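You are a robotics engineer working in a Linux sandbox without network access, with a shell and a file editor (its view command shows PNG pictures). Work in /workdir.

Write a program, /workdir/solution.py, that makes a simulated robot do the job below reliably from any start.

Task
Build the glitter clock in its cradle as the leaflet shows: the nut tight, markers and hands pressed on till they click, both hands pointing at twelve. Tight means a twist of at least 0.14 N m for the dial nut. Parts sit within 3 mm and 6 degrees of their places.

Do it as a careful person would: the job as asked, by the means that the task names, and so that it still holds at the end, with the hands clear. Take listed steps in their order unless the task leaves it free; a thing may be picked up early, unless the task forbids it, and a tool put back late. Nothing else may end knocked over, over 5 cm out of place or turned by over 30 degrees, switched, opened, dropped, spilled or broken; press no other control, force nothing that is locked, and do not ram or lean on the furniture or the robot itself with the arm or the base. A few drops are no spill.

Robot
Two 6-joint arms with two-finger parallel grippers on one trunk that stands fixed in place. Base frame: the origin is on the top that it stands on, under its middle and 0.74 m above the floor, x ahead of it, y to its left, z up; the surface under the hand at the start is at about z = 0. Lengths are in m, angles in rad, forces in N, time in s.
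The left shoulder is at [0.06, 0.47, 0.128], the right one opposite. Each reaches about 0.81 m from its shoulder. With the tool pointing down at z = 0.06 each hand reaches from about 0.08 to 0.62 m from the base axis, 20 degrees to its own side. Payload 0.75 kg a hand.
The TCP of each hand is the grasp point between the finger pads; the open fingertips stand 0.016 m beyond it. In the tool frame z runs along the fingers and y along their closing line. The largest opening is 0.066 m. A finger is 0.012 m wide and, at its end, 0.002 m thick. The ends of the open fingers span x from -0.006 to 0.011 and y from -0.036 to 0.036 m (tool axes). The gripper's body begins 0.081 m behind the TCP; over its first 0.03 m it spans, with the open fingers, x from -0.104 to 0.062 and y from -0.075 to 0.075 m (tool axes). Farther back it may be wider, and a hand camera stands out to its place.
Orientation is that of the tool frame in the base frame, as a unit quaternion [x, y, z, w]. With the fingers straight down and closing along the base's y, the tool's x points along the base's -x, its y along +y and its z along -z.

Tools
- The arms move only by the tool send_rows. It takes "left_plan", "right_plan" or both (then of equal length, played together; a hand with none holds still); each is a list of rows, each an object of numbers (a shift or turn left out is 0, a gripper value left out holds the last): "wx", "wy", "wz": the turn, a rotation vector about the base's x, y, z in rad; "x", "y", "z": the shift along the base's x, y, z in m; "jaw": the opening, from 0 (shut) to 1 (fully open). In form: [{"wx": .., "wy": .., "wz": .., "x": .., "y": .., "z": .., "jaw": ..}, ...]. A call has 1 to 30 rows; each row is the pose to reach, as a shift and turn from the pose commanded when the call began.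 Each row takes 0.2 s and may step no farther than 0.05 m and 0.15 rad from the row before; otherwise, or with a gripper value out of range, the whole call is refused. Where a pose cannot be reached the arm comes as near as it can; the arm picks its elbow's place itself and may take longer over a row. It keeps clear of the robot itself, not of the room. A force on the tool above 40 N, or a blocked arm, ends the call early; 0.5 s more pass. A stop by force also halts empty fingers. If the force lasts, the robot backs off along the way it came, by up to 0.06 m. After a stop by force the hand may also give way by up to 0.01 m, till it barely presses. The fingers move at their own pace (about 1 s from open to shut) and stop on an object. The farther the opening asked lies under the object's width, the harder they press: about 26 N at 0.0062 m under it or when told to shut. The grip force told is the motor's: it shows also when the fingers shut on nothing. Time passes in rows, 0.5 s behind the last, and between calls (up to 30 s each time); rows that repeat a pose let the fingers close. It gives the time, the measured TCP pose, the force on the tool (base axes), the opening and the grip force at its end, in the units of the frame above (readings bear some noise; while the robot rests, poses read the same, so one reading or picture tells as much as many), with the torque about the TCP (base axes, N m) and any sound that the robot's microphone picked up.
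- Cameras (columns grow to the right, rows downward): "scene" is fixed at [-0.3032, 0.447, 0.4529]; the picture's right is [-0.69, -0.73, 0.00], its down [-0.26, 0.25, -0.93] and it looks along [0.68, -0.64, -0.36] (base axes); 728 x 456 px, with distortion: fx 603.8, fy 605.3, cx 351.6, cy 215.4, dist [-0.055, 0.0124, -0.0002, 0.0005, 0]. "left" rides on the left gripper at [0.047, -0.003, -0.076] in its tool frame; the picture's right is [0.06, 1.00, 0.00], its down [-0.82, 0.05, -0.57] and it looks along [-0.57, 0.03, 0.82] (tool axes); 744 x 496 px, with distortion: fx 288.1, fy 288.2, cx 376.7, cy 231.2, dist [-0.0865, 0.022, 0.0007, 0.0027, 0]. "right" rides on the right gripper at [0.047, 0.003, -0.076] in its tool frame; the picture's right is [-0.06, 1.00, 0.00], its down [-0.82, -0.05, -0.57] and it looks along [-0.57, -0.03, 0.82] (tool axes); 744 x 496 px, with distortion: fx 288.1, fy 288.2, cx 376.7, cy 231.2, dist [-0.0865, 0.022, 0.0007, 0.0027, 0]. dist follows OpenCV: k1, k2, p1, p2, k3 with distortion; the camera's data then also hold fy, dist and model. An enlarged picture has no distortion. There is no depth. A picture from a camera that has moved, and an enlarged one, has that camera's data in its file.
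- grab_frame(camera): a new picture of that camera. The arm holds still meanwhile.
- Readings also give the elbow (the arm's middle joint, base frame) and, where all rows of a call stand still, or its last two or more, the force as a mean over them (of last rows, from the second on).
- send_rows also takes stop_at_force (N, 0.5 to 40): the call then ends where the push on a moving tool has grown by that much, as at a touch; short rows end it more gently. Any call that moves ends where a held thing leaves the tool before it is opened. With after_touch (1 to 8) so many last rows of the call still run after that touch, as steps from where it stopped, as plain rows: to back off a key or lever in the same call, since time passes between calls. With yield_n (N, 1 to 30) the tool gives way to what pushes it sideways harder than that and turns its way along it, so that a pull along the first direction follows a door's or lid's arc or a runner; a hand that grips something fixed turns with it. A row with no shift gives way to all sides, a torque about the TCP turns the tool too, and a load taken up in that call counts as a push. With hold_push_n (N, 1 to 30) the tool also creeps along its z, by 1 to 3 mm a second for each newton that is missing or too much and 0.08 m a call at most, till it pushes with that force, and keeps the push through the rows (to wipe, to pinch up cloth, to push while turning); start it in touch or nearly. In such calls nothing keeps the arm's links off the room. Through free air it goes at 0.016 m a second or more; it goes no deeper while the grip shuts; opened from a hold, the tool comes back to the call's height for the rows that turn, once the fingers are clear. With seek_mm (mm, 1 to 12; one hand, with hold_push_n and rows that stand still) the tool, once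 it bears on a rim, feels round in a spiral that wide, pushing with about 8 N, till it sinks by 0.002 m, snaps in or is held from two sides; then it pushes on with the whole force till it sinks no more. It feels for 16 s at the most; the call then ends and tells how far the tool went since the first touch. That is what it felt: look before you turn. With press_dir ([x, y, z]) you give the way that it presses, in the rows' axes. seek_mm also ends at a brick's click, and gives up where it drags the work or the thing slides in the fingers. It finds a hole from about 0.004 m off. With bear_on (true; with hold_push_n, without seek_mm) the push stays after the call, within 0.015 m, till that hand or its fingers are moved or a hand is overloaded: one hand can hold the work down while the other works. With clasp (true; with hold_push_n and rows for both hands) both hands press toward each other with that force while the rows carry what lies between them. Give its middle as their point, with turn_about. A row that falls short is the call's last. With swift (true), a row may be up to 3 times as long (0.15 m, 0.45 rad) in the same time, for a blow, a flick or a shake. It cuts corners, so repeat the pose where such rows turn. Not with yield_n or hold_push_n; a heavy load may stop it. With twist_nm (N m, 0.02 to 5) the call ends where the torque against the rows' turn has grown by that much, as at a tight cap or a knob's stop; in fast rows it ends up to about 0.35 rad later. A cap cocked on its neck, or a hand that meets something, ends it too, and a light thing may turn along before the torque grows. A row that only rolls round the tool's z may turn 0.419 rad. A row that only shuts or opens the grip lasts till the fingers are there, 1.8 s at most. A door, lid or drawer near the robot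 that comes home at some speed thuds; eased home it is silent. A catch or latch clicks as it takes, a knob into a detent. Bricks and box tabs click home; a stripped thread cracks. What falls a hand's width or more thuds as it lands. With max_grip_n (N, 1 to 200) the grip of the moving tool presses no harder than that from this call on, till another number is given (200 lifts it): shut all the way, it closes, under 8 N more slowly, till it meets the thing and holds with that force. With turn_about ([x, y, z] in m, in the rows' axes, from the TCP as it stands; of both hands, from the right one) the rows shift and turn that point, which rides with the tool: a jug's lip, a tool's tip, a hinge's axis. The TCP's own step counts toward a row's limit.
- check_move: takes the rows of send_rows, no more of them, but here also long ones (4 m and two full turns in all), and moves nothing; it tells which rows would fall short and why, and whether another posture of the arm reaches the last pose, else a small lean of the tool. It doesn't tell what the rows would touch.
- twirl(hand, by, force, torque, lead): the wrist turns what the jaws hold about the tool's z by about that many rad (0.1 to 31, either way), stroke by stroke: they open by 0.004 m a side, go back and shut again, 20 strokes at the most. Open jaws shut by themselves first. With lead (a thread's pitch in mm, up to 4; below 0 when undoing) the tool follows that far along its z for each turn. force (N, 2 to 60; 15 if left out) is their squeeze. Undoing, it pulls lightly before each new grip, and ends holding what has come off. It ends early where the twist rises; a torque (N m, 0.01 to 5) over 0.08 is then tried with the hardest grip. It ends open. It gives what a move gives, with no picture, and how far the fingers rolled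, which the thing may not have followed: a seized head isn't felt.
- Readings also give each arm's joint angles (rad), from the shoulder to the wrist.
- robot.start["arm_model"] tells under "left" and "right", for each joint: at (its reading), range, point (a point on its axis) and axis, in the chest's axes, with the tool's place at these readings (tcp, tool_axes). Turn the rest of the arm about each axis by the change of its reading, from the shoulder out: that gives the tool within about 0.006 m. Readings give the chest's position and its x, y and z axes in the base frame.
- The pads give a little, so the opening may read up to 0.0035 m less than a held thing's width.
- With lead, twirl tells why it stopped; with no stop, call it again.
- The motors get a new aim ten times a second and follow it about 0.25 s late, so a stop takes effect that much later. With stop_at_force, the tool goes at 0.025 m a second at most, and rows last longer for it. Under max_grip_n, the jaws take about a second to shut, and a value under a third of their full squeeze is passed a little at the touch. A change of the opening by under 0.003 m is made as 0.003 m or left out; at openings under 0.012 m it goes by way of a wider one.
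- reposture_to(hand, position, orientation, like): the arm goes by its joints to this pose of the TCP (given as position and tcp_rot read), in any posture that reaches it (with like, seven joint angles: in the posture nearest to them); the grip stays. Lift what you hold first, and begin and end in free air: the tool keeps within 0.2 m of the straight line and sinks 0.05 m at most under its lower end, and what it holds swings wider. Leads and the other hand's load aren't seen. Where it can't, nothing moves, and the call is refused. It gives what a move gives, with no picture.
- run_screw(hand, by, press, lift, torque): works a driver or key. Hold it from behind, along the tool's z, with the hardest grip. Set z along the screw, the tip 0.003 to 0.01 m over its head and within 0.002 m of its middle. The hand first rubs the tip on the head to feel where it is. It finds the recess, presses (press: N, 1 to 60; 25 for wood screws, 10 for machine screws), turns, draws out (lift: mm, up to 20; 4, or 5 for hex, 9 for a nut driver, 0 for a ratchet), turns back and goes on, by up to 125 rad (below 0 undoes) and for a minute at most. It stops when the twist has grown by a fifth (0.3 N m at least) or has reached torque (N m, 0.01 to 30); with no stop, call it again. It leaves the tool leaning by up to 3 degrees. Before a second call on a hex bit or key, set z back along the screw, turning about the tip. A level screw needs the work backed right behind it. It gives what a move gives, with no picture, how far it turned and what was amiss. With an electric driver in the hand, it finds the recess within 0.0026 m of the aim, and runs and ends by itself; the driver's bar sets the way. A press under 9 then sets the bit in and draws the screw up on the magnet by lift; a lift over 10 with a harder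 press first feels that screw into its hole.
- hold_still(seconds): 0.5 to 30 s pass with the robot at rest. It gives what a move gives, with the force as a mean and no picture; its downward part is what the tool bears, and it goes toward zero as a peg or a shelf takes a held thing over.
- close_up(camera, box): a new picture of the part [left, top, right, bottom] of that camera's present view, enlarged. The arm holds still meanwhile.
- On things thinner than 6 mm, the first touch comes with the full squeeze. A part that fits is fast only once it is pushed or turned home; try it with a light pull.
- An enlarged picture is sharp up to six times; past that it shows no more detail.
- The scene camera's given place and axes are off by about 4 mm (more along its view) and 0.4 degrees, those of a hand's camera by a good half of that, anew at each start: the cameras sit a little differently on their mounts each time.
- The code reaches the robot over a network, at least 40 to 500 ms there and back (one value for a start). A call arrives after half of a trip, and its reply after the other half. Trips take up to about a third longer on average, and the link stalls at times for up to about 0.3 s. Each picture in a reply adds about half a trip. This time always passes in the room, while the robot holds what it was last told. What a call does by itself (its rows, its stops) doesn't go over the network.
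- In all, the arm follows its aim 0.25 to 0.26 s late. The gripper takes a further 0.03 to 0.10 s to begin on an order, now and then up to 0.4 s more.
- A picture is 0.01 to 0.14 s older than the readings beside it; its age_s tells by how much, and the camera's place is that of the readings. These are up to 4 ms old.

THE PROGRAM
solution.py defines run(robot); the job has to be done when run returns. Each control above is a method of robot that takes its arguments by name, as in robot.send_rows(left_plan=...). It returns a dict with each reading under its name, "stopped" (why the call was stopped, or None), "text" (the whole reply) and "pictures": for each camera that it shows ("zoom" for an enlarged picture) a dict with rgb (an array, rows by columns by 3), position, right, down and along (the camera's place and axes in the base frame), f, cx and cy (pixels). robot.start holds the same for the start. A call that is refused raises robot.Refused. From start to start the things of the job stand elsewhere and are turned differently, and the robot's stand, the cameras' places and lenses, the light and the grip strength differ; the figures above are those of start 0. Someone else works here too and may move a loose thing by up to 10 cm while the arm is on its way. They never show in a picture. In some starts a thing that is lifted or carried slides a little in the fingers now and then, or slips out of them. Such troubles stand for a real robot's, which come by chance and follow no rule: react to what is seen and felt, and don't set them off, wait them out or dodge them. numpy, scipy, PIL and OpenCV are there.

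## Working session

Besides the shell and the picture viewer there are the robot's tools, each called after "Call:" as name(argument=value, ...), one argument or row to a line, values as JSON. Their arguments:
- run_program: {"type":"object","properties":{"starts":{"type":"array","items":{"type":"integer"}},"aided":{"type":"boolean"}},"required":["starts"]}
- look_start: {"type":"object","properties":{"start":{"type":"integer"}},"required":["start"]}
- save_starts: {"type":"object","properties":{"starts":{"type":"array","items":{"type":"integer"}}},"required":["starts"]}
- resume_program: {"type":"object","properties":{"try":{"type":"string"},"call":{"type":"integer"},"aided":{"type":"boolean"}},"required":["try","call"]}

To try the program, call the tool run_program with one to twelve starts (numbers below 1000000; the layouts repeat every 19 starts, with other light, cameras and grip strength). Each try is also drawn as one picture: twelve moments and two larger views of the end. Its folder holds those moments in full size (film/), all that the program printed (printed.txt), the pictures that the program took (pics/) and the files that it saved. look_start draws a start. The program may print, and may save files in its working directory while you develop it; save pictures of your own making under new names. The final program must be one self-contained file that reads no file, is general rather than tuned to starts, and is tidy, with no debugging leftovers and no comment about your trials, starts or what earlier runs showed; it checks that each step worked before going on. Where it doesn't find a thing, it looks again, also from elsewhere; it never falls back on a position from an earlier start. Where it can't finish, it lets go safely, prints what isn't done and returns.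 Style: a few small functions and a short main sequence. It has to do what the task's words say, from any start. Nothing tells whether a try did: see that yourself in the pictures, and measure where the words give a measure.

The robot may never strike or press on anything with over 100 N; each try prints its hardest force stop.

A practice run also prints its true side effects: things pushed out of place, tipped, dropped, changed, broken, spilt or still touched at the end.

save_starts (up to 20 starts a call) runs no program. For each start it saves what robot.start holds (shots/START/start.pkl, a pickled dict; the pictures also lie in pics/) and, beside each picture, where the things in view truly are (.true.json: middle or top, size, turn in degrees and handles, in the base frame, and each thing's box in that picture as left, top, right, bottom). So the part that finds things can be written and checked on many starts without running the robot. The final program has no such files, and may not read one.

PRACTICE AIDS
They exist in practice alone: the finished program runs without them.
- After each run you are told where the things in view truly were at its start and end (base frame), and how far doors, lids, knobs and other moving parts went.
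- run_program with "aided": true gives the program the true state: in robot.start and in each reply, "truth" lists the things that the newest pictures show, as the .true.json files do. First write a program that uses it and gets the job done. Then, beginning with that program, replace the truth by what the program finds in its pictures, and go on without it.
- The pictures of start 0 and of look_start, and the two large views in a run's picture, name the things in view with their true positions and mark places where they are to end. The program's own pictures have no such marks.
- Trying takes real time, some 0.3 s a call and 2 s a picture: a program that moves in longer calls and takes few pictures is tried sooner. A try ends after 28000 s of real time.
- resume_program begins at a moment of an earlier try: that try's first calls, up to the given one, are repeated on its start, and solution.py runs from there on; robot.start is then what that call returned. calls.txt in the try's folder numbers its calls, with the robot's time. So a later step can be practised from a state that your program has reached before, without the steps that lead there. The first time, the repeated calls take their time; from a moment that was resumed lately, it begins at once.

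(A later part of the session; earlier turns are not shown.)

```bash
cd /workdir; cat dev/src/c_arm.py
```

```text
from b_vision import *  # DEV


# ---------------------------------------------------------------- the arm

class Trouble(Exception):
    """A step did not work out as it should."""


FULL_OPENING, SAFE_HEIGHT = 0.066, 0.065
ROW_KEYS = ("x", "y", "z", "wx", "wy", "wz")
HOME = np.array([0, 0.05, -0.1, 0, 1.62, 0])
# What the readings miss: the shoulder's place and lean, joint zeros, sag under gravity, the camera's mount.
ERROR_SPREAD = np.repeat([0.008, 0.005, 0.04, 0.015, 0.004, 0.005], [3, 2, 6, 4, 3, 3])
FRICTION, FRICTION_PER_REACH = np.array([1.5, 2, 4, 2.5, 3.5, 1]) / 1000, np.array([0, 35, 8, 0, 0, 0]) / 1000
# Cuts through a finger, in mm: z, least and greatest x, its inner and outer side beyond half the opening.
FINGER = [(0, -5.5, 5.5, 0, 2), (-5, -7.5, 6.6, 0.5, 4), (-10, -9.4, 7.7, 1, 6.3), (-16, -11.7, 9, 1.5, 9),
          (-26, -15.5, 11, 2.6, 13.3), (-36, -19.5, 13, 3.8, 17.5), (-52, -26, 16.5, 5.5, 24.5), (-72, -32, 25, 7.5, 28)]
BODY = MM * np.array([(x, y, -97) for x in (-24, 18) for y in range(-75, 76, 25)]
                     + [(x, y, -116) for x in (-107, -83, -58) for y in (-25, 0, 25)]
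                     + [(x, y, z) for x, z in ((45, -80), (60, -92)) for y in (-12, 12)]
                     + [(x, y, z) for x in (-40, 35) for y in (-40, 40) for z in (-145, -215)])


def finger_points(opening, side, margin=0.0):
    return np.array([(x * MM + np.sign(x) * margin, side * (opening / 2 + y), z * MM + margin)
                     for z, low, high, inner, outer in FINGER for x in (low, 0, high)
                     for y in (inner * MM - margin, outer * MM + margin)])


class Arm:
    """One arm. Poses given to it and by it are true ones; it turns them into readings with its error model."""

    def __init__(self, robot, side, scene):
        self.robot, self.side, self.scene = robot, side, scene
        self.shoulder = np.array([0.06, 0.47 if side == "left" else -0.47, 0.128])
        self.errors, self.tint, self.calibrated = np.zeros(21), np.ones(3), False
        self.load = self.hold = None
        self.note(robot.start)
        self.mount = inv(self.reading) @ camera_pose(robot.start["pictures"][side])

    def note(self, reply):
        """Take over the readings of a reply; tells why the call was stopped, if it was."""
        side = self.side
        axes = Rotation.from_quat(reply[side + "_tcp_rot"]).as_matrix()
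        self.reading = pose(reply[side + "_position"], axes) @ pose(TIP)
        self.joints, self.width = solve_joints(self.reading, self.shoulder), reply[side + "_width"]
        self.force, self.reply = np.array(reply[side + "_ft_force"]), reply
        return reply.get("stopped")

    def true_tool(self, joints, errors=None):
        errors = self.errors if errors is None else errors
        frames, angles = link_frames(joints, self.shoulder), joints + errors[5:11]
        for index in range(1, 5):
            lever = frames[-1][..., :3, 3] - frames[index - 1][..., :3, 3]
            angles[..., index] += errors[10 + index] * np.cross(frames[index][..., :3, LINKS[index][0]], lever)[..., 2]
        return pose(self.shoulder) @ from_vector([*errors[:5], 0]) @ link_frames(angles, np.zeros(3))[-1]

    def true_camera(self, joints, errors=None):
        errors = self.errors if errors is None else errors
        return self.true_tool(joints, errors) @ self.mount @ from_vector(errors[15:])

    @property
    def tool(self):
        return self.true_tool(self.joints)

    def joints_for(self, tool):
        wanted = solve_joints(tool, self.shoulder)
        joints = wanted - self.errors[5:11]
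        for _ in range(3):
            joints = joints + wrapped(wanted - solve_joints(self.true_tool(joints), self.shoulder))
        return joints

    def bearing(self, point):
        return np.arctan2(point[1] - self.shoulder[1], point[0] - self.shoulder[0])

    def points(self, joints, opening):
        """Points all over the gripper and what it holds, in these postures."""
        load = [moved(self.hold, solid[::1 + len(solid) // 40]) for solid in self.load.solids] if self.load else []
        return moved(self.true_tool(joints), np.vstack([finger_points(opening, -1), finger_points(opening, 1), BODY, *load]))

    def gap(self, joints, opening, ignore=()):
        """How clear of everything the gripper, its load and the arm are in these postures."""
        elbow = (link_frames(joints, self.shoulder)[1] @ pose((-UPPER_ARM[0], 0, 0)))[..., None, :3, 3]
        return np.minimum(self.scene.gap(self.points(joints, opening), ignore), self.scene.room_gap(elbow) - 0.035)

    def awkwardness(self, tools, opening, ignore=(), least=0.0005, ample=0.008):
        """How strained or cramped each of these tool poses is; infinite where it cannot be taken."""
        joints, total = self.joints_for(tools), np.full(tools.shape[:-2], np.inf)
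        valid = ((joints > JOINT_LOW) & (joints < JOINT_HIGH)).all(-1)
        if valid.any():
            gaps = self.gap(joints[valid], opening, ignore)
            strain = (np.maximum(np.abs(joints[valid] - HOME) - (9, 0.8, 0.8, 0.6, 0.7, 1.6), 0) ** 2).sum(1)
            total[valid] = np.where(gaps < least, np.inf, strain + 4 * ramp(gaps, ample, least) ** 2)
        return total

    def in_steps(self, start, goal, step):
        for count in itertools.count(1):
            joints = np.linspace(start, goal, count + 1)
            tools = link_frames(joints, self.shoulder)[-1]
            moves = difference(tools[1:], tools[:-1])
            if norm(moves[:, :3], axis=1).max() < step and norm(moves[:, 3:], axis=1).max() < min(0.14, 4 * step):
                return joints[1:]

    def play(self, postures, rest, opening=None, relax=True, **options):
        """Send the arm through these postures, leading each joint by the angle that its friction swallows."""
        reach = norm(link_frames(postures[-1], np.zeros(3))[-1][:2, 3])
        friction, lead, aims = FRICTION + reach * FRICTION_PER_REACH, np.zeros(6), [self.joints]
        for before, after in zip([self.joints, *postures], postures):
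            lead = np.clip(lead + 20 * (after - before), -friction, friction)
            aims.extend(self.in_steps(aims[-1], after + lead, 0.046))
        path = link_frames(np.array(aims + aims[-1:] * rest + [postures[-1]] * relax), self.shoulder)[-1] @ pose(-TIP)
        for first in range(0, len(path) - 1, 22):
            rows = [dict(zip(ROW_KEYS, step)) for step in difference(path[first + 1:first + 23], path[first]).tolist()]
            if opening is not None:
                rows[0]["jaw"] = float(np.clip(opening / FULL_OPENING, 0, 1))
            stopped = self.note(self.robot.send_rows(**{self.side + "_plan": rows}, **options))
            if stopped:
                return stopped
        log_move(self, aims[0], postures, lead)  # DEV

    def travel(self, tool, opening=None, step=0.035, margin=0.015):
        """Go to a pose through free air, rising toward the home posture on the way if that is needed."""
        ends, wide = np.array([self.joints, self.joints_for(tool)]), max(self.width, opening or 0)
        if not np.isfinite(ends).all():
            raise Trouble("a pose is out of reach")
        for blend in (0, 0.1, 0.2, 0.35, 0.6, 1):
            corners = [ends[0], *(ends + blend * (HOME - ends) * (0, 1, 1, 1, 1, 0)), ends[1]]
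            probes = np.vstack([np.linspace(a, b, 12) for a, b in zip(corners, corners[1:])])
            gaps, heights = self.gap(probes, wide), self.points(probes, wide)[..., 2].min(1)
            away = norm(self.true_tool(probes)[:, None, :2, 3] - self.true_tool(ends)[:, :2, 3], axis=2)
            if ((gaps > np.minimum((gaps[[0, -1]] - MM + away / 6).min(1), margin))
                    & (heights > np.minimum((heights[[0, -1]] - 5 * MM + away / 2).min(1), SAFE_HEIGHT))).all():
                break
        legs = [self.in_steps(a, b, step) for a, b in zip(corners, corners[1:]) if norm(a - b) > 0]
        stopped = self.play(np.vstack(legs or [ends[1]]), 3, opening)
        if stopped:
            raise Trouble(f"the {self.side} arm was stopped on its way: {stopped}")

    def glide(self, tool, step=0.01, rest=4, opening=None, **options):
        """Go straight to a near pose; tells why the arm was stopped, if it was."""
        start = self.tool
        move = to_vector(inv(start) @ tool)
        count = int(max(norm(move[:3]) / step, norm(move[3:]) / min(0.13, 10 * step))) + 1
        joints = self.joints_for(start @ from_vector(np.linspace(0, 1, count + 1)[1:, None] * move))
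        if not np.isfinite(joints).all():
            raise Trouble("a pose is out of reach")
        return self.play(joints, rest, opening, **options)

    def settle(self, tool, tolerance=0.7 * MM, tries=5):
        """Creep up to a pose until the soft joints have really got there."""
        for _ in range(tries):
            miss = difference(tool, self.tool)
            log("   settle", np.round(miss * 1e3, 1))  # DEV
            if norm(miss[:2]) < tolerance and abs(miss[2]) < 3 * tolerance and norm(miss[3:]) < 1.5 * DEG:
                return
            if self.glide(tool):
                raise Trouble("the hand met something")

    def press(self, force, rows=8, **options):
        """Push along the fingers with a force."""
        return self.note(self.robot.send_rows(**{self.side + "_plan": [{"z": 0.0}] * rows}, hold_push_n=force, **options))

    def grip(self, opening, **options):
        self.play(self.joints[None], 5, opening, **options)

    def develop(self, data):
        """The picture for a camera's data, with the camera where it truly was."""
        joints = solve_joints(camera_pose(data) @ inv(self.mount), self.shoulder)
        fingers = [moved(self.true_tool(joints), finger_points(data["opening"], side, MM)) for side in (-1, 1)]
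        picture = Picture(data, self.true_camera(joints), self.tint, fingers)
        picture.data, picture.joints = data, joints
        return picture

    def picture(self, target=None, radius=None):
        """A wide picture, or an enlarged one of what lies within a radius round the target."""
        if target is None:
            data = self.robot.grab_frame(camera=self.side)["pictures"][self.side]
        else:
            lens = Picture(self.robot.start["pictures"][self.side], self.true_camera(self.joints))
            middle, half = np.clip(lens.project(target), 40, lens.size - 40), radius * lens.pixels_per_metre(target)
            corners = np.clip(middle + np.outer((-1, 1), (1.2, 1)) * max(half, 41), 0, lens.size - 1)
            data = self.robot.close_up(camera=self.side, box=corners.astype(int).ravel().tolist())["pictures"]["zoom"]
        log_picture(self, data)  # DEV
        return self.develop({**data, "opening": self.width})

    def view(self, target, distance, yaws, slants, drops, costs=0.0, least=0.02):
        """The best tool pose that shows the target from this distance, or None.

        The line of sight has a yaw and a slant from the vertical; `drop` puts it below the picture's middle.
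        """
        yaws, slants, drops, costs = (grid.ravel() for grid in np.broadcast_arrays(yaws, slants, drops, costs))
        sight = 35 * DEG + drops
        behind = np.c_[np.sin(sight), 0 * sight, -np.cos(sight)] * distance - self.mount[:3, 3]
        tools = pose(target) @ downward(self.bearing(target) + yaws, slants - sight) @ pose(behind)
        costs = costs + self.awkwardness(tools, FULL_OPENING, least=least, ample=least + 0.02)
        return tools[costs.argmin()] if np.isfinite(costs.min()) else None
```

```bash
cd /workdir; cat dev/src/d_scene.py dev/src/e_survey.py
```

```text
from c_arm import *  # DEV


# ---------------------------------------------------------------- what stands on the table

class Thing:
    """Something in the scene: `sure` once it was seen from close by, `fitted` once it is part of the clock."""

    def __init__(self, shape, frame, sure=False):
        self.shape, self.pose, self.sure, self.fitted = shape, frame, sure, False

    @property
    def place(self):
        return self.pose[:3, 3]

    @property
    def middle(self):
        return (self.pose @ pose(self.shape.middle))[:3, 3]

    def solids(self, margin=0.0):
        return [moved(self.pose, solid + margin * np.sign(solid - solid.mean(0))) for solid in self.shape.bulk]


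TRUNK = Shape("trunk", black, [lathe((55, 0), (55, 110)), lathe((35, 0), (35, 700))])
ARM_BASE = Shape("arm base", black, [lathe((105, 0), (105, 25)), lathe((70, 0), (70, 150))])
STAND = Shape("stand", brown, [lathe((60, 0), (60, 45))])
BIG = [TRAY, CRADLE, MOVEMENT, DIAL]
MAP_STEP, MAP_CORNER, MAP_SIZE = 0.005, np.array([-0.3, -0.9]), (240, 340)
GROUND = np.stack([*np.meshgrid(*[MAP_CORNER[i] + MAP_STEP * np.arange(MAP_SIZE[i]) for i in (0, 1)], indexing="ij"),
                   np.zeros(MAP_SIZE)], -1)


def distance_map(blocked):
    return cv2.distanceTransform((~blocked).astype(np.uint8), cv2.DIST_L2, 5) * MAP_STEP


def look_up(ground_map, points):
    cells = np.clip(np.round((points[..., :2] - MAP_CORNER) / MAP_STEP), 0, np.array(MAP_SIZE) - 1).astype(int)
    return ground_map[cells[..., 0], cells[..., 1]]


def tidied(mask, holes, specks):
    closed = cv2.morphologyEx(mask.astype(np.uint8), cv2.MORPH_CLOSE, np.ones((holes, holes)))
    return cv2.morphologyEx(closed, cv2.MORPH_OPEN, np.ones((specks, specks))) > 0


class Scene:
    """The known things, and maps of the distance to the walls and leaflet and to cloth on the table."""

    def __init__(self):
        self.fixed = [Thing(TRUNK, pose())] + [Thing(ARM_BASE, pose((0.06, y, 0))) for y in (-0.47, 0.47)]
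        self.things = []
        self.room = self.cloth = np.ones(MAP_SIZE)

    def the(self, shape):
        return next((thing for thing in self.things if thing.shape is shape), None)

    def loose(self):
        return [thing for thing in self.things if thing.shape not in BIG and not thing.fitted]

    def level(self, place):
        """The height of what a small thing rests on at this place."""
        for shape, top in ((DIAL, FACE), (TRAY, 5 * MM)):
            thing = self.the(shape)
            if thing and shape.distance(moved(inv(thing.pose), np.array([[*place[:2], thing.place[2]]])))[0] < 0:
                return thing.place[2] + top
        return 0.0

    def room_gap(self, points):
        leaning = points - points[..., 2:] * (0.3, 0, 0)
        return look_up(self.room, leaning).min(-1)

    def gap(self, points, ignore=()):
        """The least distance from each set of points to anything."""
        gaps = np.minimum(points[..., 2], outside(look_up(self.cloth, points) - MAP_STEP, points[..., 2] - 0.045))
        gaps = np.minimum(gaps.min(-1), self.room_gap(points) - MAP_STEP)
        low, high = points.reshape(-1, 3).min(0), points.reshape(-1, 3).max(0)
        for thing in self.fixed + self.things:
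            extent = (thing.shape.radius + 0.05,) * 2 + (0.1,)
            if thing not in ignore and (thing.place > low - extent).all() and (thing.place < high + extent).all():
                gaps = np.minimum(gaps, thing.shape.distance(moved(inv(thing.pose), points)).min(-1))
        return gaps

    def chart(self, pictures, dial):
        """Make the maps from wide pictures: the walls and the leaflet are paler than the table."""
        total, weight, cloth = np.zeros((3, *MAP_SIZE))
        for picture in map(copy.deepcopy, pictures):
            picture.hide(dial.solids(0.015))
            pixels = picture.project(GROUND)
            shown = picture.shows(pixels) & ((GROUND - picture.camera[:3, 3]) @ picture.camera[:3, 2] > 0.1)
            colours = picture.sample(pixels)
            share = shown * picture.likeness(plain, colours)
            total, weight = total + share * picture.likeness(paleness, colours), weight + share
            cloth += shown * (picture.likeness(navy, colours) - 2 * share)
        sums = [cv2.GaussianBlur(layer, (0, 0), 1) + 1e-4 * cv2.GaussianBlur(layer, (0, 0), 12) for layer in (total, weight)]
        shade = sums[0] / (sums[1] + 1e-12)
        x, y = GROUND[..., 0], GROUND[..., 1]
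        table = np.median(shade[(abs(x - 0.35) < 0.1) & (abs(y + 0.25) < 0.3)])
        tall = tidied((shade > table + 0.055) & ((x > 0.35) & (y < 0.1) | (x > 0.6) | (x > 0.25) & (y < -0.55)), 3, 13)
        tall = np.logical_or.accumulate(tall | tall[int((0.3 - MAP_CORNER[0]) / MAP_STEP)])
        self.room = distance_map(tall) - distance_map(~tall)
        self.cloth = distance_map(tidied(tidied((cloth > 0.3) & (x > 0.1) & (y > 0), 1, 5), 25, 1))


# ---------------------------------------------------------------- recognising the large things

def best_fit(pictures, shape, guesses, slack, reaches, count=160):
    return max((Fit(pictures, shape, guess, slack, reaches, count) for guess in guesses), key=lambda fit: fit.match)


def twelve_direction(picture, middle):
    """The dial's yaw from its colours: it is blue at nine and red at three."""
    points = middle + MM * np.array([(x, y, 0) for x in range(-55, 56, 5) for y in range(-55, 56, 5)
                                     if np.hypot(x, y) < 55])
    pixels = picture.project(points)
    redness = picture.likeness(lambda red, blue, light: red - blue / 2, picture.sample(pixels[None]))[0]
    shown = picture.shows(pixels)
    slope = np.linalg.lstsq(np.c_[points[:, :2], np.ones(len(points))][shown], redness[shown], rcond=None)[0]
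    return np.arctan2(slope[1], slope[0])


def wall_contrast(picture, frame):
    """How much brighter the wall round the cradle's pocket and notch is than the shade on its two sides."""
    x, y = np.meshgrid(np.arange(-45, 46), np.arange(-45, 52))
    block, pocket, notch = (np.maximum(abs(x) - width / 2, abs(y - middle) - length / 2)
                            for width, length, middle in ((73, 83, 5), (57.5, 57.5, 0), (19, 40, 19)))
    beside = np.maximum(block, -np.minimum(pocket, notch))
    light = np.log(picture.sample(picture.project(moved(frame, MM * np.dstack([x, y, 35 + 0 * x]))))[..., 0] + 10)
    return light[abs(beside + 2) < 1.5].mean() - light[abs(beside - 1.5) < 1.1].mean()


def spot(picture, shape, level):
    """Fits for all that looks like this large thing in a picture, standing at this level."""
    sides = shape.size[:2]
    top = level + shape.solids[0][:, 2].max()
    for blob in blobs(picture, shape.material, top, 0.6 * sides.min()):
        if blob.width < 0.75 * sides.min() or blob.length > 1.25 * sides.max() + 0.025:
            continue
        if shape is DIAL:
            yaws = [twelve_direction(picture, np.array([*blob.middle, top]))]
        else:
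            yaws = blob.direction + np.arange(1, 5, 2 if shape is TRAY else 1) * np.pi / 2
        yield best_fit([picture], shape, [pose((*blob.middle, level)) @ spin(2, yaw) for yaw in yaws],
                       (15, 15, 10, 4, 4, 15), (12, 6, 3), 240)


def levelled(frame, level):
    return pose((*frame[:2, 3], level)) @ spin(2, heading(frame))
from d_scene import *  # DEV


# ---------------------------------------------------------------- looking round and calibrating

# Where the hands look round from: bearing (degrees) and distance from the shoulder, height, pitch (degrees).
LOOKOUTS = {"right": [(-10, 0.3, 0.26, 0), (-10, 0.24, 0.2, -15), (40, 0.24, 0.2, -15), (70, 0.24, 0.2, -15),
                      (50, 0.3, 0.26, 0), (50, 0.5, 0.26, 15), (60, 0.45, 0.26, 0), (70, 0.5, 0.26, 15)],
            "left": [(-75, 0.3, 0.25, -10), (-65, 0.36, 0.25, -10), (-45, 0.4, 0.25, 0)]}
PARKING = {"right": (25, 0.27, 0.26, 0), "left": (-5, 0.26, 0.24, 0)}
# Distance, and in degrees the line of sight's yaw, its slant and how far below the picture's middle it lies.
CALIBRATION_VIEWS = [(0.26, 0, 10, 10), (0.36, 0, 30, 0), (0.25, 0, 50, 15), (0.3, -70, 20, 15), (0.2, -140, 30, 5),
                     (0.2, -40, 45, 10), (0.18, 0, 5, 15), (0.2, 40, 45, 10), (0.22, 70, 25, 10), (0.2, 140, 30, 5)]
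LOOSELY, ON_TABLE = (15, 15, 10, 4, 4, 10), (10, 10, 0.3, 0.1, 0.1, 10)


def station(arm, bearing, distance, height, pitch):
    place = arm.shoulder * (1, 1, 0) + (distance * np.cos(bearing * DEG), distance * np.sin(bearing * DEG), height)
    return pose(place) @ downward(bearing * DEG, pitch * DEG)


def look_round(arm):
    pictures = []
    for lookout in LOOKOUTS[arm.side]:
        arm.travel(station(arm, *lookout))
        pictures.append(arm.picture())
    arm.tint = table_tint([picture.data for picture in pictures])
    return [arm.develop(picture.data) for picture in pictures]


def adjust(arm, landmark, fits, freedom):
    """Find the arm's errors, and the landmark's place, that explain these fits; tells how far off each stays."""
    joints = np.array([fit.pictures[0].joints for fit in fits])
    seen = np.array([inv(fit.pictures[0].camera) @ fit.pose for fit in fits])
    noise = inv([fit.information + np.eye(6) for fit in fits]) + np.diag(np.repeat([0.2 * MM, 0.0007], 3) ** 2)
    weights, start = inv(np.linalg.cholesky(noise)), landmark.pose
    spread = np.r_[ERROR_SPREAD, freedom, freedom, 10 * freedom]

    def placed(values):
        return start @ pose((*values[21:23], 0)) @ spin(2, values[23])

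    def misfit(values):
        gaps = to_vector(inv(arm.true_camera(joints, values[:21]) @ seen) @ placed(values))
        return np.r_[(weights @ gaps[..., None]).ravel(), values / spread]

    result = least_squares(misfit, np.r_[arm.errors, 0, 0, 0], x_scale=spread, loss="soft_l1", f_scale=3, ftol=1e-4)
    arm.errors, landmark.pose = result.x[:21], placed(result.x)
    return np.sqrt(np.mean(result.fun[:-24].reshape(-1, 6) ** 2, 1))


def calibrate(arm, landmark, freedom):
    """Learn what the arm's readings miss by looking at one thing from many sides."""
    shape, fits = landmark.shape, []
    turns, shares = np.meshgrid(np.arange(-45, 46, 15), (1, 0.75, 0.5))
    for distance, yaw, slant, drop in CALIBRATION_VIEWS:
        top = landmark.place + (0, 0, shape.height)
        tool = arm.view(top, distance, (yaw + turns) * DEG, slant * shares * DEG, drop * DEG,
                        (turns / 30) ** 2 + 3 * (1 - shares), least=0.03)
        if tool is None:
            continue
        arm.travel(tool, margin=0.03)
        picture = arm.picture(top, shape.radius + 0.025)
        guesses = [fit.pose for fit in spot(picture, shape, landmark.place[2])
                   if abs(heading(inv(landmark.pose) @ fit.pose)) < 0.25]
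        fit = best_fit([picture], shape, [landmark.pose] + guesses, LOOSELY, (12, 6, 3, 1.5, 1), 320)
        log("  view", np.round(to_vector(inv(landmark.pose) @ fit.pose) * 1e3, 1), round(fit.match, 2))  # DEV
        if fit.match > 0.3:
            fits.append(fit)
            misfits = adjust(arm, landmark, fits, freedom)
            log("   adjust", np.round(misfits, 1))  # DEV
            if misfits.max() > 2.5:
                del fits[misfits.argmax()]
                adjust(arm, landmark, fits, freedom)
    if len(fits) < 6:
        raise Trouble(f"the {arm.side} arm's views of the {shape.name} do not agree")
    arm.calibrated = True
    return [fit.pictures[0] for fit in fits]


def learn_dial(arm, dial, pictures):
    """Learn the dial's glitter pattern, and with it refine the arm's errors."""
    for count in (1, len(pictures)):
        pictures, DIAL.pattern = [arm.develop(picture.data) for picture in pictures], None
        dial.pose = Fit(pictures, DIAL, dial.pose, (2, 2, 0.01, 0.01, 0.01, 2), (2, 1, 0.7), 320).pose
        DIAL.pattern = learn_pattern(pictures[:count], dial.pose)
        adjust(arm, dial, [Fit([picture], DIAL, dial.pose, LOOSELY, (3, 1)) for picture in pictures], 0.01)
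```

```bash
cd /workdir; cat dev/src/f_parts.py dev/src/g_skills.py; cat dev/h.py dev/x1.py dev/o.py; cat solution.py
```

```text
from e_survey import *  # DEV


# ---------------------------------------------------------------- finding the parts

def look_at(arm, target, distance, yaw, slant):
    """Bring the hand's camera as near to this view of the target as the arm allows."""
    turns, slants, distances = np.arange(-90, 91, 15)[:, None, None], np.array([0, -12, 12, 24])[:, None], (1, 1.3, 1.8)
    for factor in distances:
        tool = arm.view(target, distance * factor, yaw + turns * DEG, (slant + slants) * DEG,
                        np.array([8, 20]) * DEG, (turns / 30) ** 2 + (slants / 12) ** 2 + np.array([0, 0.7]), 0.025)
        if tool is not None:
            return arm.travel(tool)
    raise Trouble(f"the {arm.side} hand cannot get a view")


def in_plain_view(picture, thing):
    sight = thing.middle - picture.camera[:3, 3]
    pixels = picture.project(np.vstack(thing.solids(4 * MM)))
    return norm(sight[:2]) < -1.15 * sight[2] and norm(sight) < 0.5 and picture.shows(pixels).all()


def still_there(picture, thing):
    points = moved(thing.pose, thing.shape.solids[0] * 0.6 + thing.shape.solids[0].mean(0) * 0.4)
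    return picture.likeness(thing.shape.material, picture.sample(picture.project(points)[None])).mean() > 0.15


def sightings(scene, picture):
    """A box round each gold or black patch on the table that is of the size of a small part."""
    for material in (gold, black):
        for blob in blobs(picture, material, 8 * MM, 7 * MM):
            place = np.array([*blob.middle, 0])
            if (blob.whole and 9 * MM < blob.width < 0.032 and blob.length < 0.075 and place[0] > -0.03
                    and min(look_up(scene.room, place), look_up(scene.cloth, place)) > 0.004):
                box = slab(blob.length / MM, blob.width / MM, 0.45 * blob.width / MM, (0, 16))
                yield Thing(Shape("unknown", material, [box]), pose(place) @ spin(2, blob.direction))


def notice(scene, picture):
    """Bring the list of loose small things up to date with a wide picture."""
    for thing in scene.fixed + scene.things:
        if thing.shape is not TRAY and thing not in scene.loose():
            picture.hide(thing.solids(4 * MM))
    for thing in scene.loose():
        if in_plain_view(picture, thing) and not (thing.sure and still_there(picture, thing)):
            scene.things.remove(thing)
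    for new in sightings(scene, picture):
        if all(old.shape.distance(moved(inv(old.pose), new.place[None]))[0] > 5 * MM for old in scene.loose()
               if old.shape.material is new.shape.material):
            scene.things.append(new)


def likelihood(pictures, shape, frame):
    """How well each picture on its own shows this shape at about this pose, roughly and in detail."""
    rough = [Fit([picture], shape, frame, (1.5, 1.5, 1.5, 3, 3, 3), (2.5, 1.5, 1.5), 80) for picture in pictures]
    fine = [Fit(fit.pictures, shape, fit.pose, (1, 1, 1, 3, 3, 3), (1, 0.5, 0.4)) for fit in rough]
    return np.mean([fit.match for fit in rough + fine])


def recognise(pictures, thing, level):
    """The part and pose that explain best what these close pictures show of a thing, and how well."""
    slack, found = (5, 5, 1.5, 10 if level else 1, 1, 25), []
    for shape in ROUND + HANDS + LYING + [POCKETED] * (level > 0):
        if shape.material is thing.shape.material:
            count = 8 if shape in LYING else 4 if shape in HANDS else 1
            guesses = [pose((*thing.middle[:2], level)) @ spin(2, heading(thing.pose) + 2 * np.pi * turn / count)
                       @ pose(-shape.middle * (1, 1, 0)) for turn in range(count)]
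            best = best_fit(pictures, shape, guesses, slack, (6, 4, 2.5, 1.5, 1), 80).pose
            found += [(likelihood(pictures, shape, frame), shape, frame)
                      for frame in [best] + [best @ spin(2, np.pi)] * (shape in LYING)]
    log("   recognise", [(entry[1].name, float(round(entry[0], 2))) for entry in found])  # DEV
    return max(found, key=lambda entry: entry[0])


def examine(arm, thing):
    """Look at a small thing from close by and from several sides, to settle what it is and how it lies."""
    scene, pictures, target, material = arm.scene, [], thing.middle, thing.shape.material
    for yaw in (-55 * DEG, 55 * DEG):
        look_at(arm, target, 0.2, yaw, 30)
        notice(scene, arm.picture())
        near = [other for other in scene.loose() if other.shape.material is material and norm(other.middle - target) < 0.03]
        if not near:
            return None
        thing = min(near, key=lambda other: norm(other.middle - target))
        pictures.append(arm.picture(thing.middle, thing.shape.size.max() / 2 + 0.012))
    match, shape, frame = recognise(pictures, thing, scene.level(thing.middle))
    if shape in LYING:
        across = wrapped(2 * (heading(frame) - arm.bearing(target))) / 2
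        look_at(arm, frame[:3, 3], 0.18, across, 30)
        pictures.append(arm.picture(thing.middle, 0.02))
        match, shape, frame = recognise(pictures, thing, scene.level(thing.middle))
    if match > 0.35:
        thing.shape, thing.pose = shape, frame
    thing.sure = True
    log("  examined", thing.shape.name, np.round(thing.middle * 1e3, 1), round(heading(thing.pose) / DEG), round(match, 2))  # DEV
    return thing


def spot_best(scene, pictures, shape, level):
    fits = [fit for picture in pictures for fit in spot(picture, shape, level)
            if fit.match > 0.45 and look_up(scene.room, fit.pose[:3, 3]) > 0.02]
    return max(fits, key=lambda fit: fit.support * fit.match, default=None)


def measure(arm, thing):
    """Look at the cradle, the movement or the dial from two sides, and settle its pose; tells if it is there."""
    shape, pictures = thing.shape, []
    for yaw in (-55 * DEG, 55 * DEG):
        look_at(arm, thing.middle, shape.radius + 0.14, yaw, 15)
        wide = arm.picture()
        fit = spot_best(arm.scene, [wide], shape, thing.place[2])
        if fit is None:
            return False
        if norm(fit.pose[:2, 3] - thing.place[:2]) > 0.006:
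            pictures = []
        thing.pose = levelled(fit.pose, thing.place[2])
        notice(arm.scene, wide)
        pictures.append(arm.picture(thing.middle, shape.radius + 0.02))
    guesses = [thing.pose @ spin(2, turn * np.pi / 2) for turn in range(1 if shape is DIAL else 4)]
    fit = best_fit(pictures, shape, guesses, (10, 10, 1, 0.5, 0.5, 10), (8, 4, 2, 1), 300)
    thing.pose, thing.sure = fit.pose, fit.match > 0.4
    if shape is CRADLE:
        thing.pose = max((fit.pose @ spin(2, turn * np.pi / 2) for turn in range(4)),
                         key=lambda frame: sum(wall_contrast(picture, frame) for picture in pictures))
    log("  measured", shape.name, np.round(thing.place * 1e3, 1), round(heading(thing.pose) / DEG, 1), round(fit.match, 2))  # DEV
    return thing.sure
from f_parts import *  # DEV


# ---------------------------------------------------------------- taking and putting down

HOVER = 0.03
# How each part is held, in mm: where the fingertips go, its width there, and the opening to come with.
GRIPS = {MOVEMENT: ((0, 0, 10), 56, 66), DIAL: ((76.15, 0, 5), 8.5, 17.5), NUT: ((0, 2.8, 2), 21.8, 33),
         LARGE: ((0, 0, 7.5), 15.8, 27), SMALL: ((0, 0, 7.5), 12.6, 24),
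         HOUR_HAND: ((0, 0, 2), 15.8, 27), MINUTE_HAND: ((0, 0, 2), 15.8, 27)}


def turns(count):
    return spin(2, np.arange(count) * 2 * np.pi / count)


def grasps(shape, pitches):
    """Tool poses for gripping a part, in the frame of its kind, and what each one costs."""
    point, pitches = np.array(GRIPS[shape.kind][0]) * MM, np.array(pitches) * DEG
    if shape in LYING:
        leans = np.array([0, 10, 20, 27, 34, 40, 46]) * DEG
        tools = pose((0, 0, shape.radius)) @ spin(0, -leans)[:, None] @ turns(2) @ pose((0, 0, -2 * MM)) @ downward(np.pi / 2)
        return (inv(shape.laying) @ tools).reshape(-1, 4, 4), np.repeat(((leans - 35 * DEG) / (20 * DEG)) ** 2, 2)
    flips = turns(2 if shape is DIAL else 1)
    tools = (turns(4 if shape is DIAL else 24 if shape.kind in ROUND else 2)[:, None, None] @ pose(point)
             @ flips[:, None] @ downward(-np.pi / 2, pitches))
    return tools.reshape(-1, 4, 4), np.resize((pitches / (15 * DEG)) ** 2, tools.size // 16)


def plan(arm, thing, goals, goal_costs=0.0, pitches=(0,), ignore=()):
    """The best grasp of a thing together with the best of its goal poses for that grasp, or None."""
    def awkwardness(tools):
        opening = GRIPS[thing.shape.kind][2] * MM
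        return sum(arm.awkwardness(raised(tools, height), opening, (thing, *ignore)) for height in (0, HOVER))

    tools, costs = grasps(thing.shape, pitches)
    costs, best = costs + awkwardness(thing.pose @ thing.shape.laying @ tools), (np.inf, None)
    for index in costs.argsort()[:14]:
        if costs[index] < best[0]:
            totals = costs[index] + goal_costs + awkwardness(goals @ tools[index])
            if totals.min() < best[0]:
                best = totals.min(), (tools[index], goals[totals.argmin()])
    log("  plan", thing.shape.name, arm.side, np.round(best[0], 1))  # DEV
    return best[1]


def check_hold(arm, picture):
    """Measure in a picture how the load sits in the fingers."""
    shape, tool = arm.load, arm.true_tool(picture.joints)
    if arm.width < GRIPS[shape][1] * MM / 2:
        arm.load = None
        raise Trouble(f"the {shape.name} has slipped out of the fingers")
    slack = (3, 1, 3, 6, 6, 6) if shape is DIAL else (2, 0.4, 1.2, 1.5, 4, 3)
    fit = Fit([picture], shape, tool @ arm.hold, slack, (4, 2.5, 1.5, 1, 0.7), pivot=inv(arm.hold))
    log("   hold", np.round(to_vector(inv(tool) @ fit.pose @ inv(arm.hold)) * 1e3, 1), round(fit.match, 2), arm.width)  # DEV
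    arm.hold = inv(tool) @ fit.pose


def look_at_load(arm):
    picture = arm.picture((arm.tool @ arm.hold @ pose(arm.load.middle))[:3, 3], arm.load.size.max() / 2 + 0.008)
    check_hold(arm, picture)


def take(arm, thing, grasp):
    """Go over a thing, look once more where it is, grip it and lift it."""
    shape, (_, width, opening) = thing.shape, GRIPS[thing.shape.kind]
    grasp = shape.laying @ grasp
    arm.travel(raised(thing.pose @ grasp, HOVER), opening * MM)
    picture = arm.picture(thing.middle, shape.size.max() / 2 + 0.012)
    fit = Fit([picture], shape, thing.pose, (3, 3, 0.7, 1, 1, 5), (4, 2.5, 1.5, 1))
    log("   hover", np.round(difference(fit.pose, thing.pose) * 1e3, 1), round(fit.match, 2))  # DEV
    thing.sure = False
    if fit.match < 0.35:
        raise Trouble(f"the {shape.name} is no longer where it was")
    thing.pose = fit.pose
    tool = thing.pose @ grasp
    arm.glide(raised(tool, 0.013))
    arm.settle(raised(tool, 0.013), MM)
    arm.glide(tool, step=0.005)
    arm.settle(tool, MM, 2)
    arm.grip(0)
    log("   gripped", arm.width, np.round(difference(arm.tool, tool) * 1e3, 1))  # DEV
    if abs(arm.width / MM - width + 1) > 3:
        arm.grip(opening * MM)
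        arm.glide(raised(tool, HOVER))
        raise Trouble(f"the fingers did not get hold of the {shape.name}")
    arm.load, arm.hold = shape.kind, inv(arm.tool) @ thing.pose @ shape.laying
    arm.hold[1, 3] += (inv(grasp)[1, 3] - (inv(arm.tool) @ thing.pose)[1, 3])
    arm.scene.things.remove(thing)
    arm.glide(raised(arm.tool, HOVER), step=0.006)
    look_at_load(arm)


def let_go(arm):
    """Open the fingers and lift them clear; the load becomes a thing of the scene again."""
    thing, arm.load = Thing(arm.load, arm.tool @ arm.hold), None
    arm.scene.things.append(thing)
    arm.grip(GRIPS[thing.shape][2] * MM)
    arm.glide(raised(arm.tool, HOVER), step=0.006)
    return thing


def carry(arm, goal, height):
    arm.travel(raised(goal, height) @ inv(arm.hold), step=0.025)


def aim(arm, base, seat, heights):
    """Hold the load right over its seat on the base, by looking at both from ever lower heights."""
    for height in heights:
        arm.settle(raised(base.pose @ seat, height) @ inv(arm.hold))
        look_at_load(arm)
        picture = arm.picture((base.pose @ seat)[:3, 3], 0.1 if base.shape is CRADLE else 0.06)
        picture.hide(Thing(arm.load, arm.tool @ arm.hold).solids(MM))
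        fit = Fit([picture], base.shape, base.pose, (4, 4, 1.5, 0.5, 0.5, 3), (5, 2.5, 1), 300)
        log("   aim", np.round(difference(fit.pose, base.pose) * 1e3, 1), round(fit.match, 2), round(fit.support))  # DEV
        if fit.match < 0.3:
            base.sure = False
            raise Trouble(f"the {base.shape.name} is no longer where it was")
        base.pose = fit.pose
    arm.settle(raised(base.pose @ seat, heights[-1]) @ inv(arm.hold))
"""dev harness: logging, call counting, checkpoints"""
import sys,builtins,pickle,copyreg,glob,os,time
sys.path.insert(0,'/workdir/dev/src')
import numpy as np
np.set_printoptions(precision=4,suppress=True,linewidth=170)
_f=[None]
def log(*a):
    if _f[0] is None: _f[0]=open('log.txt','a')
    print(*a,file=_f[0],flush=True)
builtins.log=log
import b_vision
def _shape(name):
    for m in list(sys.modules.values()):
        if getattr(m,'__file__',None) and '/dev/src/' in m.__file__:
            for v in list(vars(m).values())+b_vision.LYING:
                if isinstance(v,b_vision.Shape) and v.name==name: return v
    raise KeyError(name)
def _new(d):
    s=b_vision.Shape.__new__(b_vision.Shape); s.__dict__.update(d); s.kind=s; return s
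copyreg.pickle(b_vision.Shape,lambda s:(_new,({k:v for k,v in vars(s).items() if k!='kind'},)) if s.name=='unknown' else (_shape,(s.name,)))
def _robot(): return CUR[0]
CUR=[None]
class Counted:
    def __init__(s,r): s.r=r; s.start=r.start; s.Refused=r.Refused; s.n=0; s.t=r.start['t']; s.truth={}; s.last=r.start; CUR[0]=s
    def __reduce__(s): return (_robot,())
    def __getattr__(s,name):
        def f(**k):
            out=getattr(s.r,name)(**k); s.n+=1
            if out.get('truth'): s.truth=out['truth']
            if 't' in out and 'right_position' in out: s.t=out['t']; s.last=out
            if out.get('stopped') or 'sound' in out.get('text','') or 'hear' in out.get('text',''): log(f'  [{s.n} {name}]',out.get('stopped'),[l for l in out['text'].split('\n') if 'sound' in l or 'hear' in l])
            return out
        return f
def checkpoint(robot,name,state):
    r=robot.hold_still(seconds=0.5); key=np.r_[r['t']/100,r['right_position'],r['left_position']]
    fn=f"/workdir/dev/cp/{os.path.basename(os.getcwd())}_{name}"
    np.save(fn+'.npy',key); pickle.dump((name,robot.n,robot.start,b_vision.DIAL.pattern,state),open(fn+'.pkl','wb'))
    log('CHECKPOINT',name,'call',robot.n,'t',r['t'])
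def restore(robot):
    r=robot.start; key=np.r_[r['t']/100,r['right_position'],r['left_position']]
    fn=min(glob.glob('/workdir/dev/cp/*.npy'),key=lambda f:np.abs(np.load(f)-key).sum()); 
    name,robot.n,robot.start,b_vision.DIAL.pattern,state=pickle.load(open(fn[:-4]+'.pkl','rb'))
    log('RESTORED',fn,np.abs(np.load(fn)-key).sum()); return name,state,r
_k=[0]
def log_picture(arm,data):
    _k[0]+=1; log(f'  pic {_k[0]} call {arm.robot.n} t {arm.robot.t}')
    with open('meta.pkl','ab') as f: pickle.dump(dict(k=_k[0],side=arm.side,opening=arm.width,errors=arm.errors,tint=arm.tint,mount=arm.mount,data={k:v for k,v in data.items() if k!='rgb'},truth=arm.robot.truth,things=[(t.shape.name,t.pose) for t in arm.scene.things],pattern=b_vision.DIAL.pattern if _k[0]%50==1 else None),f)
builtins.log_picture=log_picture

def log_move(arm,start,postures,lead):
    with open('moves.pkl','ab') as f: pickle.dump(dict(side=arm.side,start=start,postures=postures,lead=lead,end=arm.joints,load=arm.load and arm.load.name,n=arm.robot.n),f)
builtins.log_move=log_move
import sys; sys.path.insert(0,'/workdir/dev')
from h import *
from g_skills import *
def begin(robot):
    robot=Counted(robot)
    if robot.start['t']>1:
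        name,st,r=restore(robot); st['L'].note(r); st['R'].note(r); return robot,name,st
    scene=Scene(); L,R=Arm(robot,'left',scene),Arm(robot,'right',scene); t0=time.process_time()
    L.travel(station(L,*PARKING['left']))
    S=look_round(R)
    def find(shape,level):
        f=spot_best(scene,S,shape,level); log(shape.name,to_vector(f.pose),f.match)
        t=Thing(shape,levelled(f.pose,level)); scene.things.append(t); return t
    dial=find(DIAL,.045); scene.chart(S,dial)
    P=calibrate(R,dial,.02); learn_dial(R,dial,P); log(R.errors*1e3,to_vector(dial.pose))
    S=[R.develop(p.data) for p in S]; scene.chart(S,dial)
    cradle,movement,tray=find(CRADLE,0),find(MOVEMENT,0),find(TRAY,0)
    scene.fixed.append(Thing(STAND,levelled(dial.pose,0)))
    for p in S: notice(scene,p)
    for t in scene.loose(): log(t.shape.material.__name__,t.place*1e3,t.shape.size*1e3)
    st=dict(scene=scene,L=L,R=R,dial=dial,cradle=cradle,movement=movement,tray=tray)
    checkpoint(robot,'cal',st); return robot,'cal',st

def tr(robot,*names,cam='right'):
    robot.grab_frame(camera=cam)
    for x in robot.truth:
        if any(n in x.get('name','') for n in names): log('   TRUTH',x['name'],x['centre'],x['yaw'],x['tilt'],x['foot_top_z'])
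def st_(arm,goal,tag=''):
    log('  ',tag,'off',np.round(difference(arm.tool@arm.hold,goal)*1e3,1),'F',arm.reply.get(arm.side+'_mean force',arm.force),'T',arm.reply[arm.side+'_torque'],'w',arm.width,'t',arm.robot.t)
def txt(arm): log('    |',' | '.join(l for l in arm.reply['text'].split('\n') if not l.startswith(('left','right ','right_','elbow','chest','t:','position','tcp','ft_','torque','width','grip','joint','mean'))))
"""offline: pictures of a run"""
import sys; sys.path.insert(0,'/workdir/dev')
from h import *
import json,importlib,cv2
builtins.log=print
_top=sorted(f for f in os.listdir('/workdir/dev/src') if f.endswith('.py'))[-1][:-3]
globals().update({k:v for k,v in vars(importlib.import_module(_top)).items() if not k.startswith('__')})
class Run:
    def __init__(s,name):
        s.dir=sorted(glob.glob(f'/workdir/runs/{name}*'))[0]; s.meta={}; f=open(s.dir+'/meta.pkl','rb')
        while True:
            try: m=pickle.load(f); s.meta[m['k']]=m
            except EOFError: break
        s.files=[(p[:-5]+'.png',json.load(open(p))) for p in sorted(glob.glob(s.dir+'/pics/*.json')) if '.true' not in p]
        for m in s.meta.values():
            if m['pattern'] is not None: DIAL.pattern=m['pattern']
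    def file(s,k):
        m=s.meta[k]; c=[f for f,j in s.files if abs(j['f']-m['data']['f'])<.06 and np.abs(np.subtract(j['position'],m['data']['position'])).max()<1e-4 and abs(j['cx']-m['data']['cx'])<.06]
        n=sum(1 for i in s.meta if i<k and s.meta[i]['data']['f']==m['data']['f'] and s.meta[i]['data']['cx']==m['data']['cx'] and np.abs(np.subtract(s.meta[i]['data']['position'],m['data']['position'])).max()<1e-4)
        return c[min(n,len(c)-1)]
    def arm(s,k):
        m=s.meta[k]; a=Arm.__new__(Arm); a.side=m['side']; a.shoulder=np.array([.06,.47 if a.side=='left' else -.47,.128]); a.errors,a.tint,a.mount,a.width=m['errors'],m['tint'],m['mount'],m['opening']; a.scene=Scene(); a.load=a.hold=None
        a.joints=solve_joints(camera_pose(m['data'])@inv(a.mount),a.shoulder); return a
    def pic(s,k,cal=None):
        m=s.meta[k]; a=s.arm(cal or k); p=a.develop({**m['data'],'rgb':cv2.imread(s.file(k))[:,:,::-1],'opening':m['opening']}); p.tool=a.true_tool(p.joints); p.truth=m['truth']; p.things=m['things']; return p
def show(p,size=None,gain=170):
    im=np.clip(p.data['rgb']*(gain/p.white[1]),0,255).astype(np.uint8)[:,:,::-1].copy()
    return im if size is None else cv2.resize(im,size,interpolation=cv2.INTER_AREA)
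def dots(im,p,pts,col=(0,255,0),r=20):
    for a in p.project(np.reshape(pts,(-1,3))): cv2.circle(im,tuple(int(v) for v in np.clip(a,-1e4,1e4)*16),r,col,-1,cv2.LINE_AA,4)
    return im
def draw(p,shape,T,reach=1,count=120,size=None,im=None):
    im=show(p) if im is None else im
    pts,n,mk=contour(p,shape,T,count); uv=p.project(moved(T,pts)); sh,cl,shown=find_edges(p,shape.material,uv,n,mk,reach*MM*p.pixels_per_metre(T[:3,3]))
    for a,b,c,d in zip(uv,n,sh,cl):
        cv2.circle(im,tuple(int(v) for v in a*16),24,(0,255,0) if d>.3 else (0,0,255),-1,cv2.LINE_AA,4)
        if d>.3: cv2.line(im,tuple(int(v) for v in a*16),tuple(int(v) for v in (a+b*c)*16),(255,255,0),1,cv2.LINE_AA,4)
    return im if size is None else cv2.resize(im,size,interpolation=cv2.INTER_AREA)
def mont(ims,cols,size=None,name='/tmp/m1.png'):
    if size: ims=[cv2.resize(i,size,interpolation=cv2.INTER_AREA) for i in ims]
    ims=list(ims)+[ims[0]*0]*(-len(ims)%cols); cv2.imwrite(name,np.vstack([np.hstack(ims[i:i+cols]) for i in range(0,len(ims),cols)]))
if __name__=='__main__':
    r=Run(sys.argv[1]); cols=int(sys.argv[2]); w=int(sys.argv[3]); ims=[]
    for k in map(int,sys.argv[4:]):
        im=show(r.pic(k)); sc=min(w/im.shape[1],w*.75/im.shape[0]); im=cv2.resize(im,None,fx=sc,fy=sc,interpolation=cv2.INTER_AREA); c=np.zeros((int(w*.75)+1,w+1,3),np.uint8); c[:im.shape[0],:im.shape[1]]=im; cv2.putText(c,str(k),(4,18),0,.6,(0,0,255),2); ims.append(c)
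    mont(ims,cols)
def load(name):
    n,c,start,DIAL.pattern,st=pickle.load(open(f'/workdir/dev/cp/{name}.pkl','rb')); return st
import sys; sys.path.insert(0,'/workdir/dev')
from x1 import *
np.set_printoptions(linewidth=200,formatter={'float':lambda v:f'{v:5.1f}'})
def send(arm,aims,q0=None):
    path=link_frames(np.array([arm.joints if q0 is None else q0,*aims]),arm.shoulder)[-1]@pose(-TIP)
    return arm.note(arm.robot.send_rows(right_plan=[dict(zip(ROW_KEYS,s)) for s in difference(path[1:],path[0]).tolist()]))
def ja(arm): return np.array(arm.reply['right_joint angles'])[[0,1,3,4,5,6]]
def run(robot):
    robot,name,st=begin(robot); globals().update(st); rng=np.random.default_rng(0)
    for P in((.19,-.06),(.29,-.35)):
        T=pose((*P,0))@downward(R.bearing(P)); R.travel(raised(T,.07),0)
        if P[0]<.2:
          for i in range(8):
            R.glide(pose(rng.normal(size=3)*MM)@raised(T,.07)); p=R.picture(); log('rot',(R.joints-p.joints)*1e3,'ja',(ja(R)-p.joints)*1e3,'pos',(R.reading-link_frames(p.joints,R.shoulder)[-1])[:3,3]*1e3,list(R.reply['pictures']))
        for ratio in(.35,.55,.75):
            R.glide(raised(T,.012)); R.glide(raised(T,.005),step=.003); R.glide(raised(T,-.001),step=.003); q0=R.joints; T0=R.tool; cur=np.zeros(6); j0=ja(R); log(P,ratio,R.tool[:3,3]*1e3,R.force)
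            for a in(20,35,50,70,0):
                new=np.array([0,a,a*ratio,0,0,0])/1e3*(1 if P[0]<.2 else .65)
                if send(R,[q0+cur+(new-cur)*k/3 for k in(1,2,3,3,3,3,3,3,3)],q0+cur): break
                cur=new; u=spin(2,-R.bearing(P))[:3,:3]
                log(a,'dq',(ja(R)-j0)*1e3,'F',u@R.reply['right_mean force'],'T',np.round(u@R.reply['right_torque'],2).tolist(),'off',u@difference(R.tool,T0)[:3]*1e3)
        R.glide(raised(T,.07))
```

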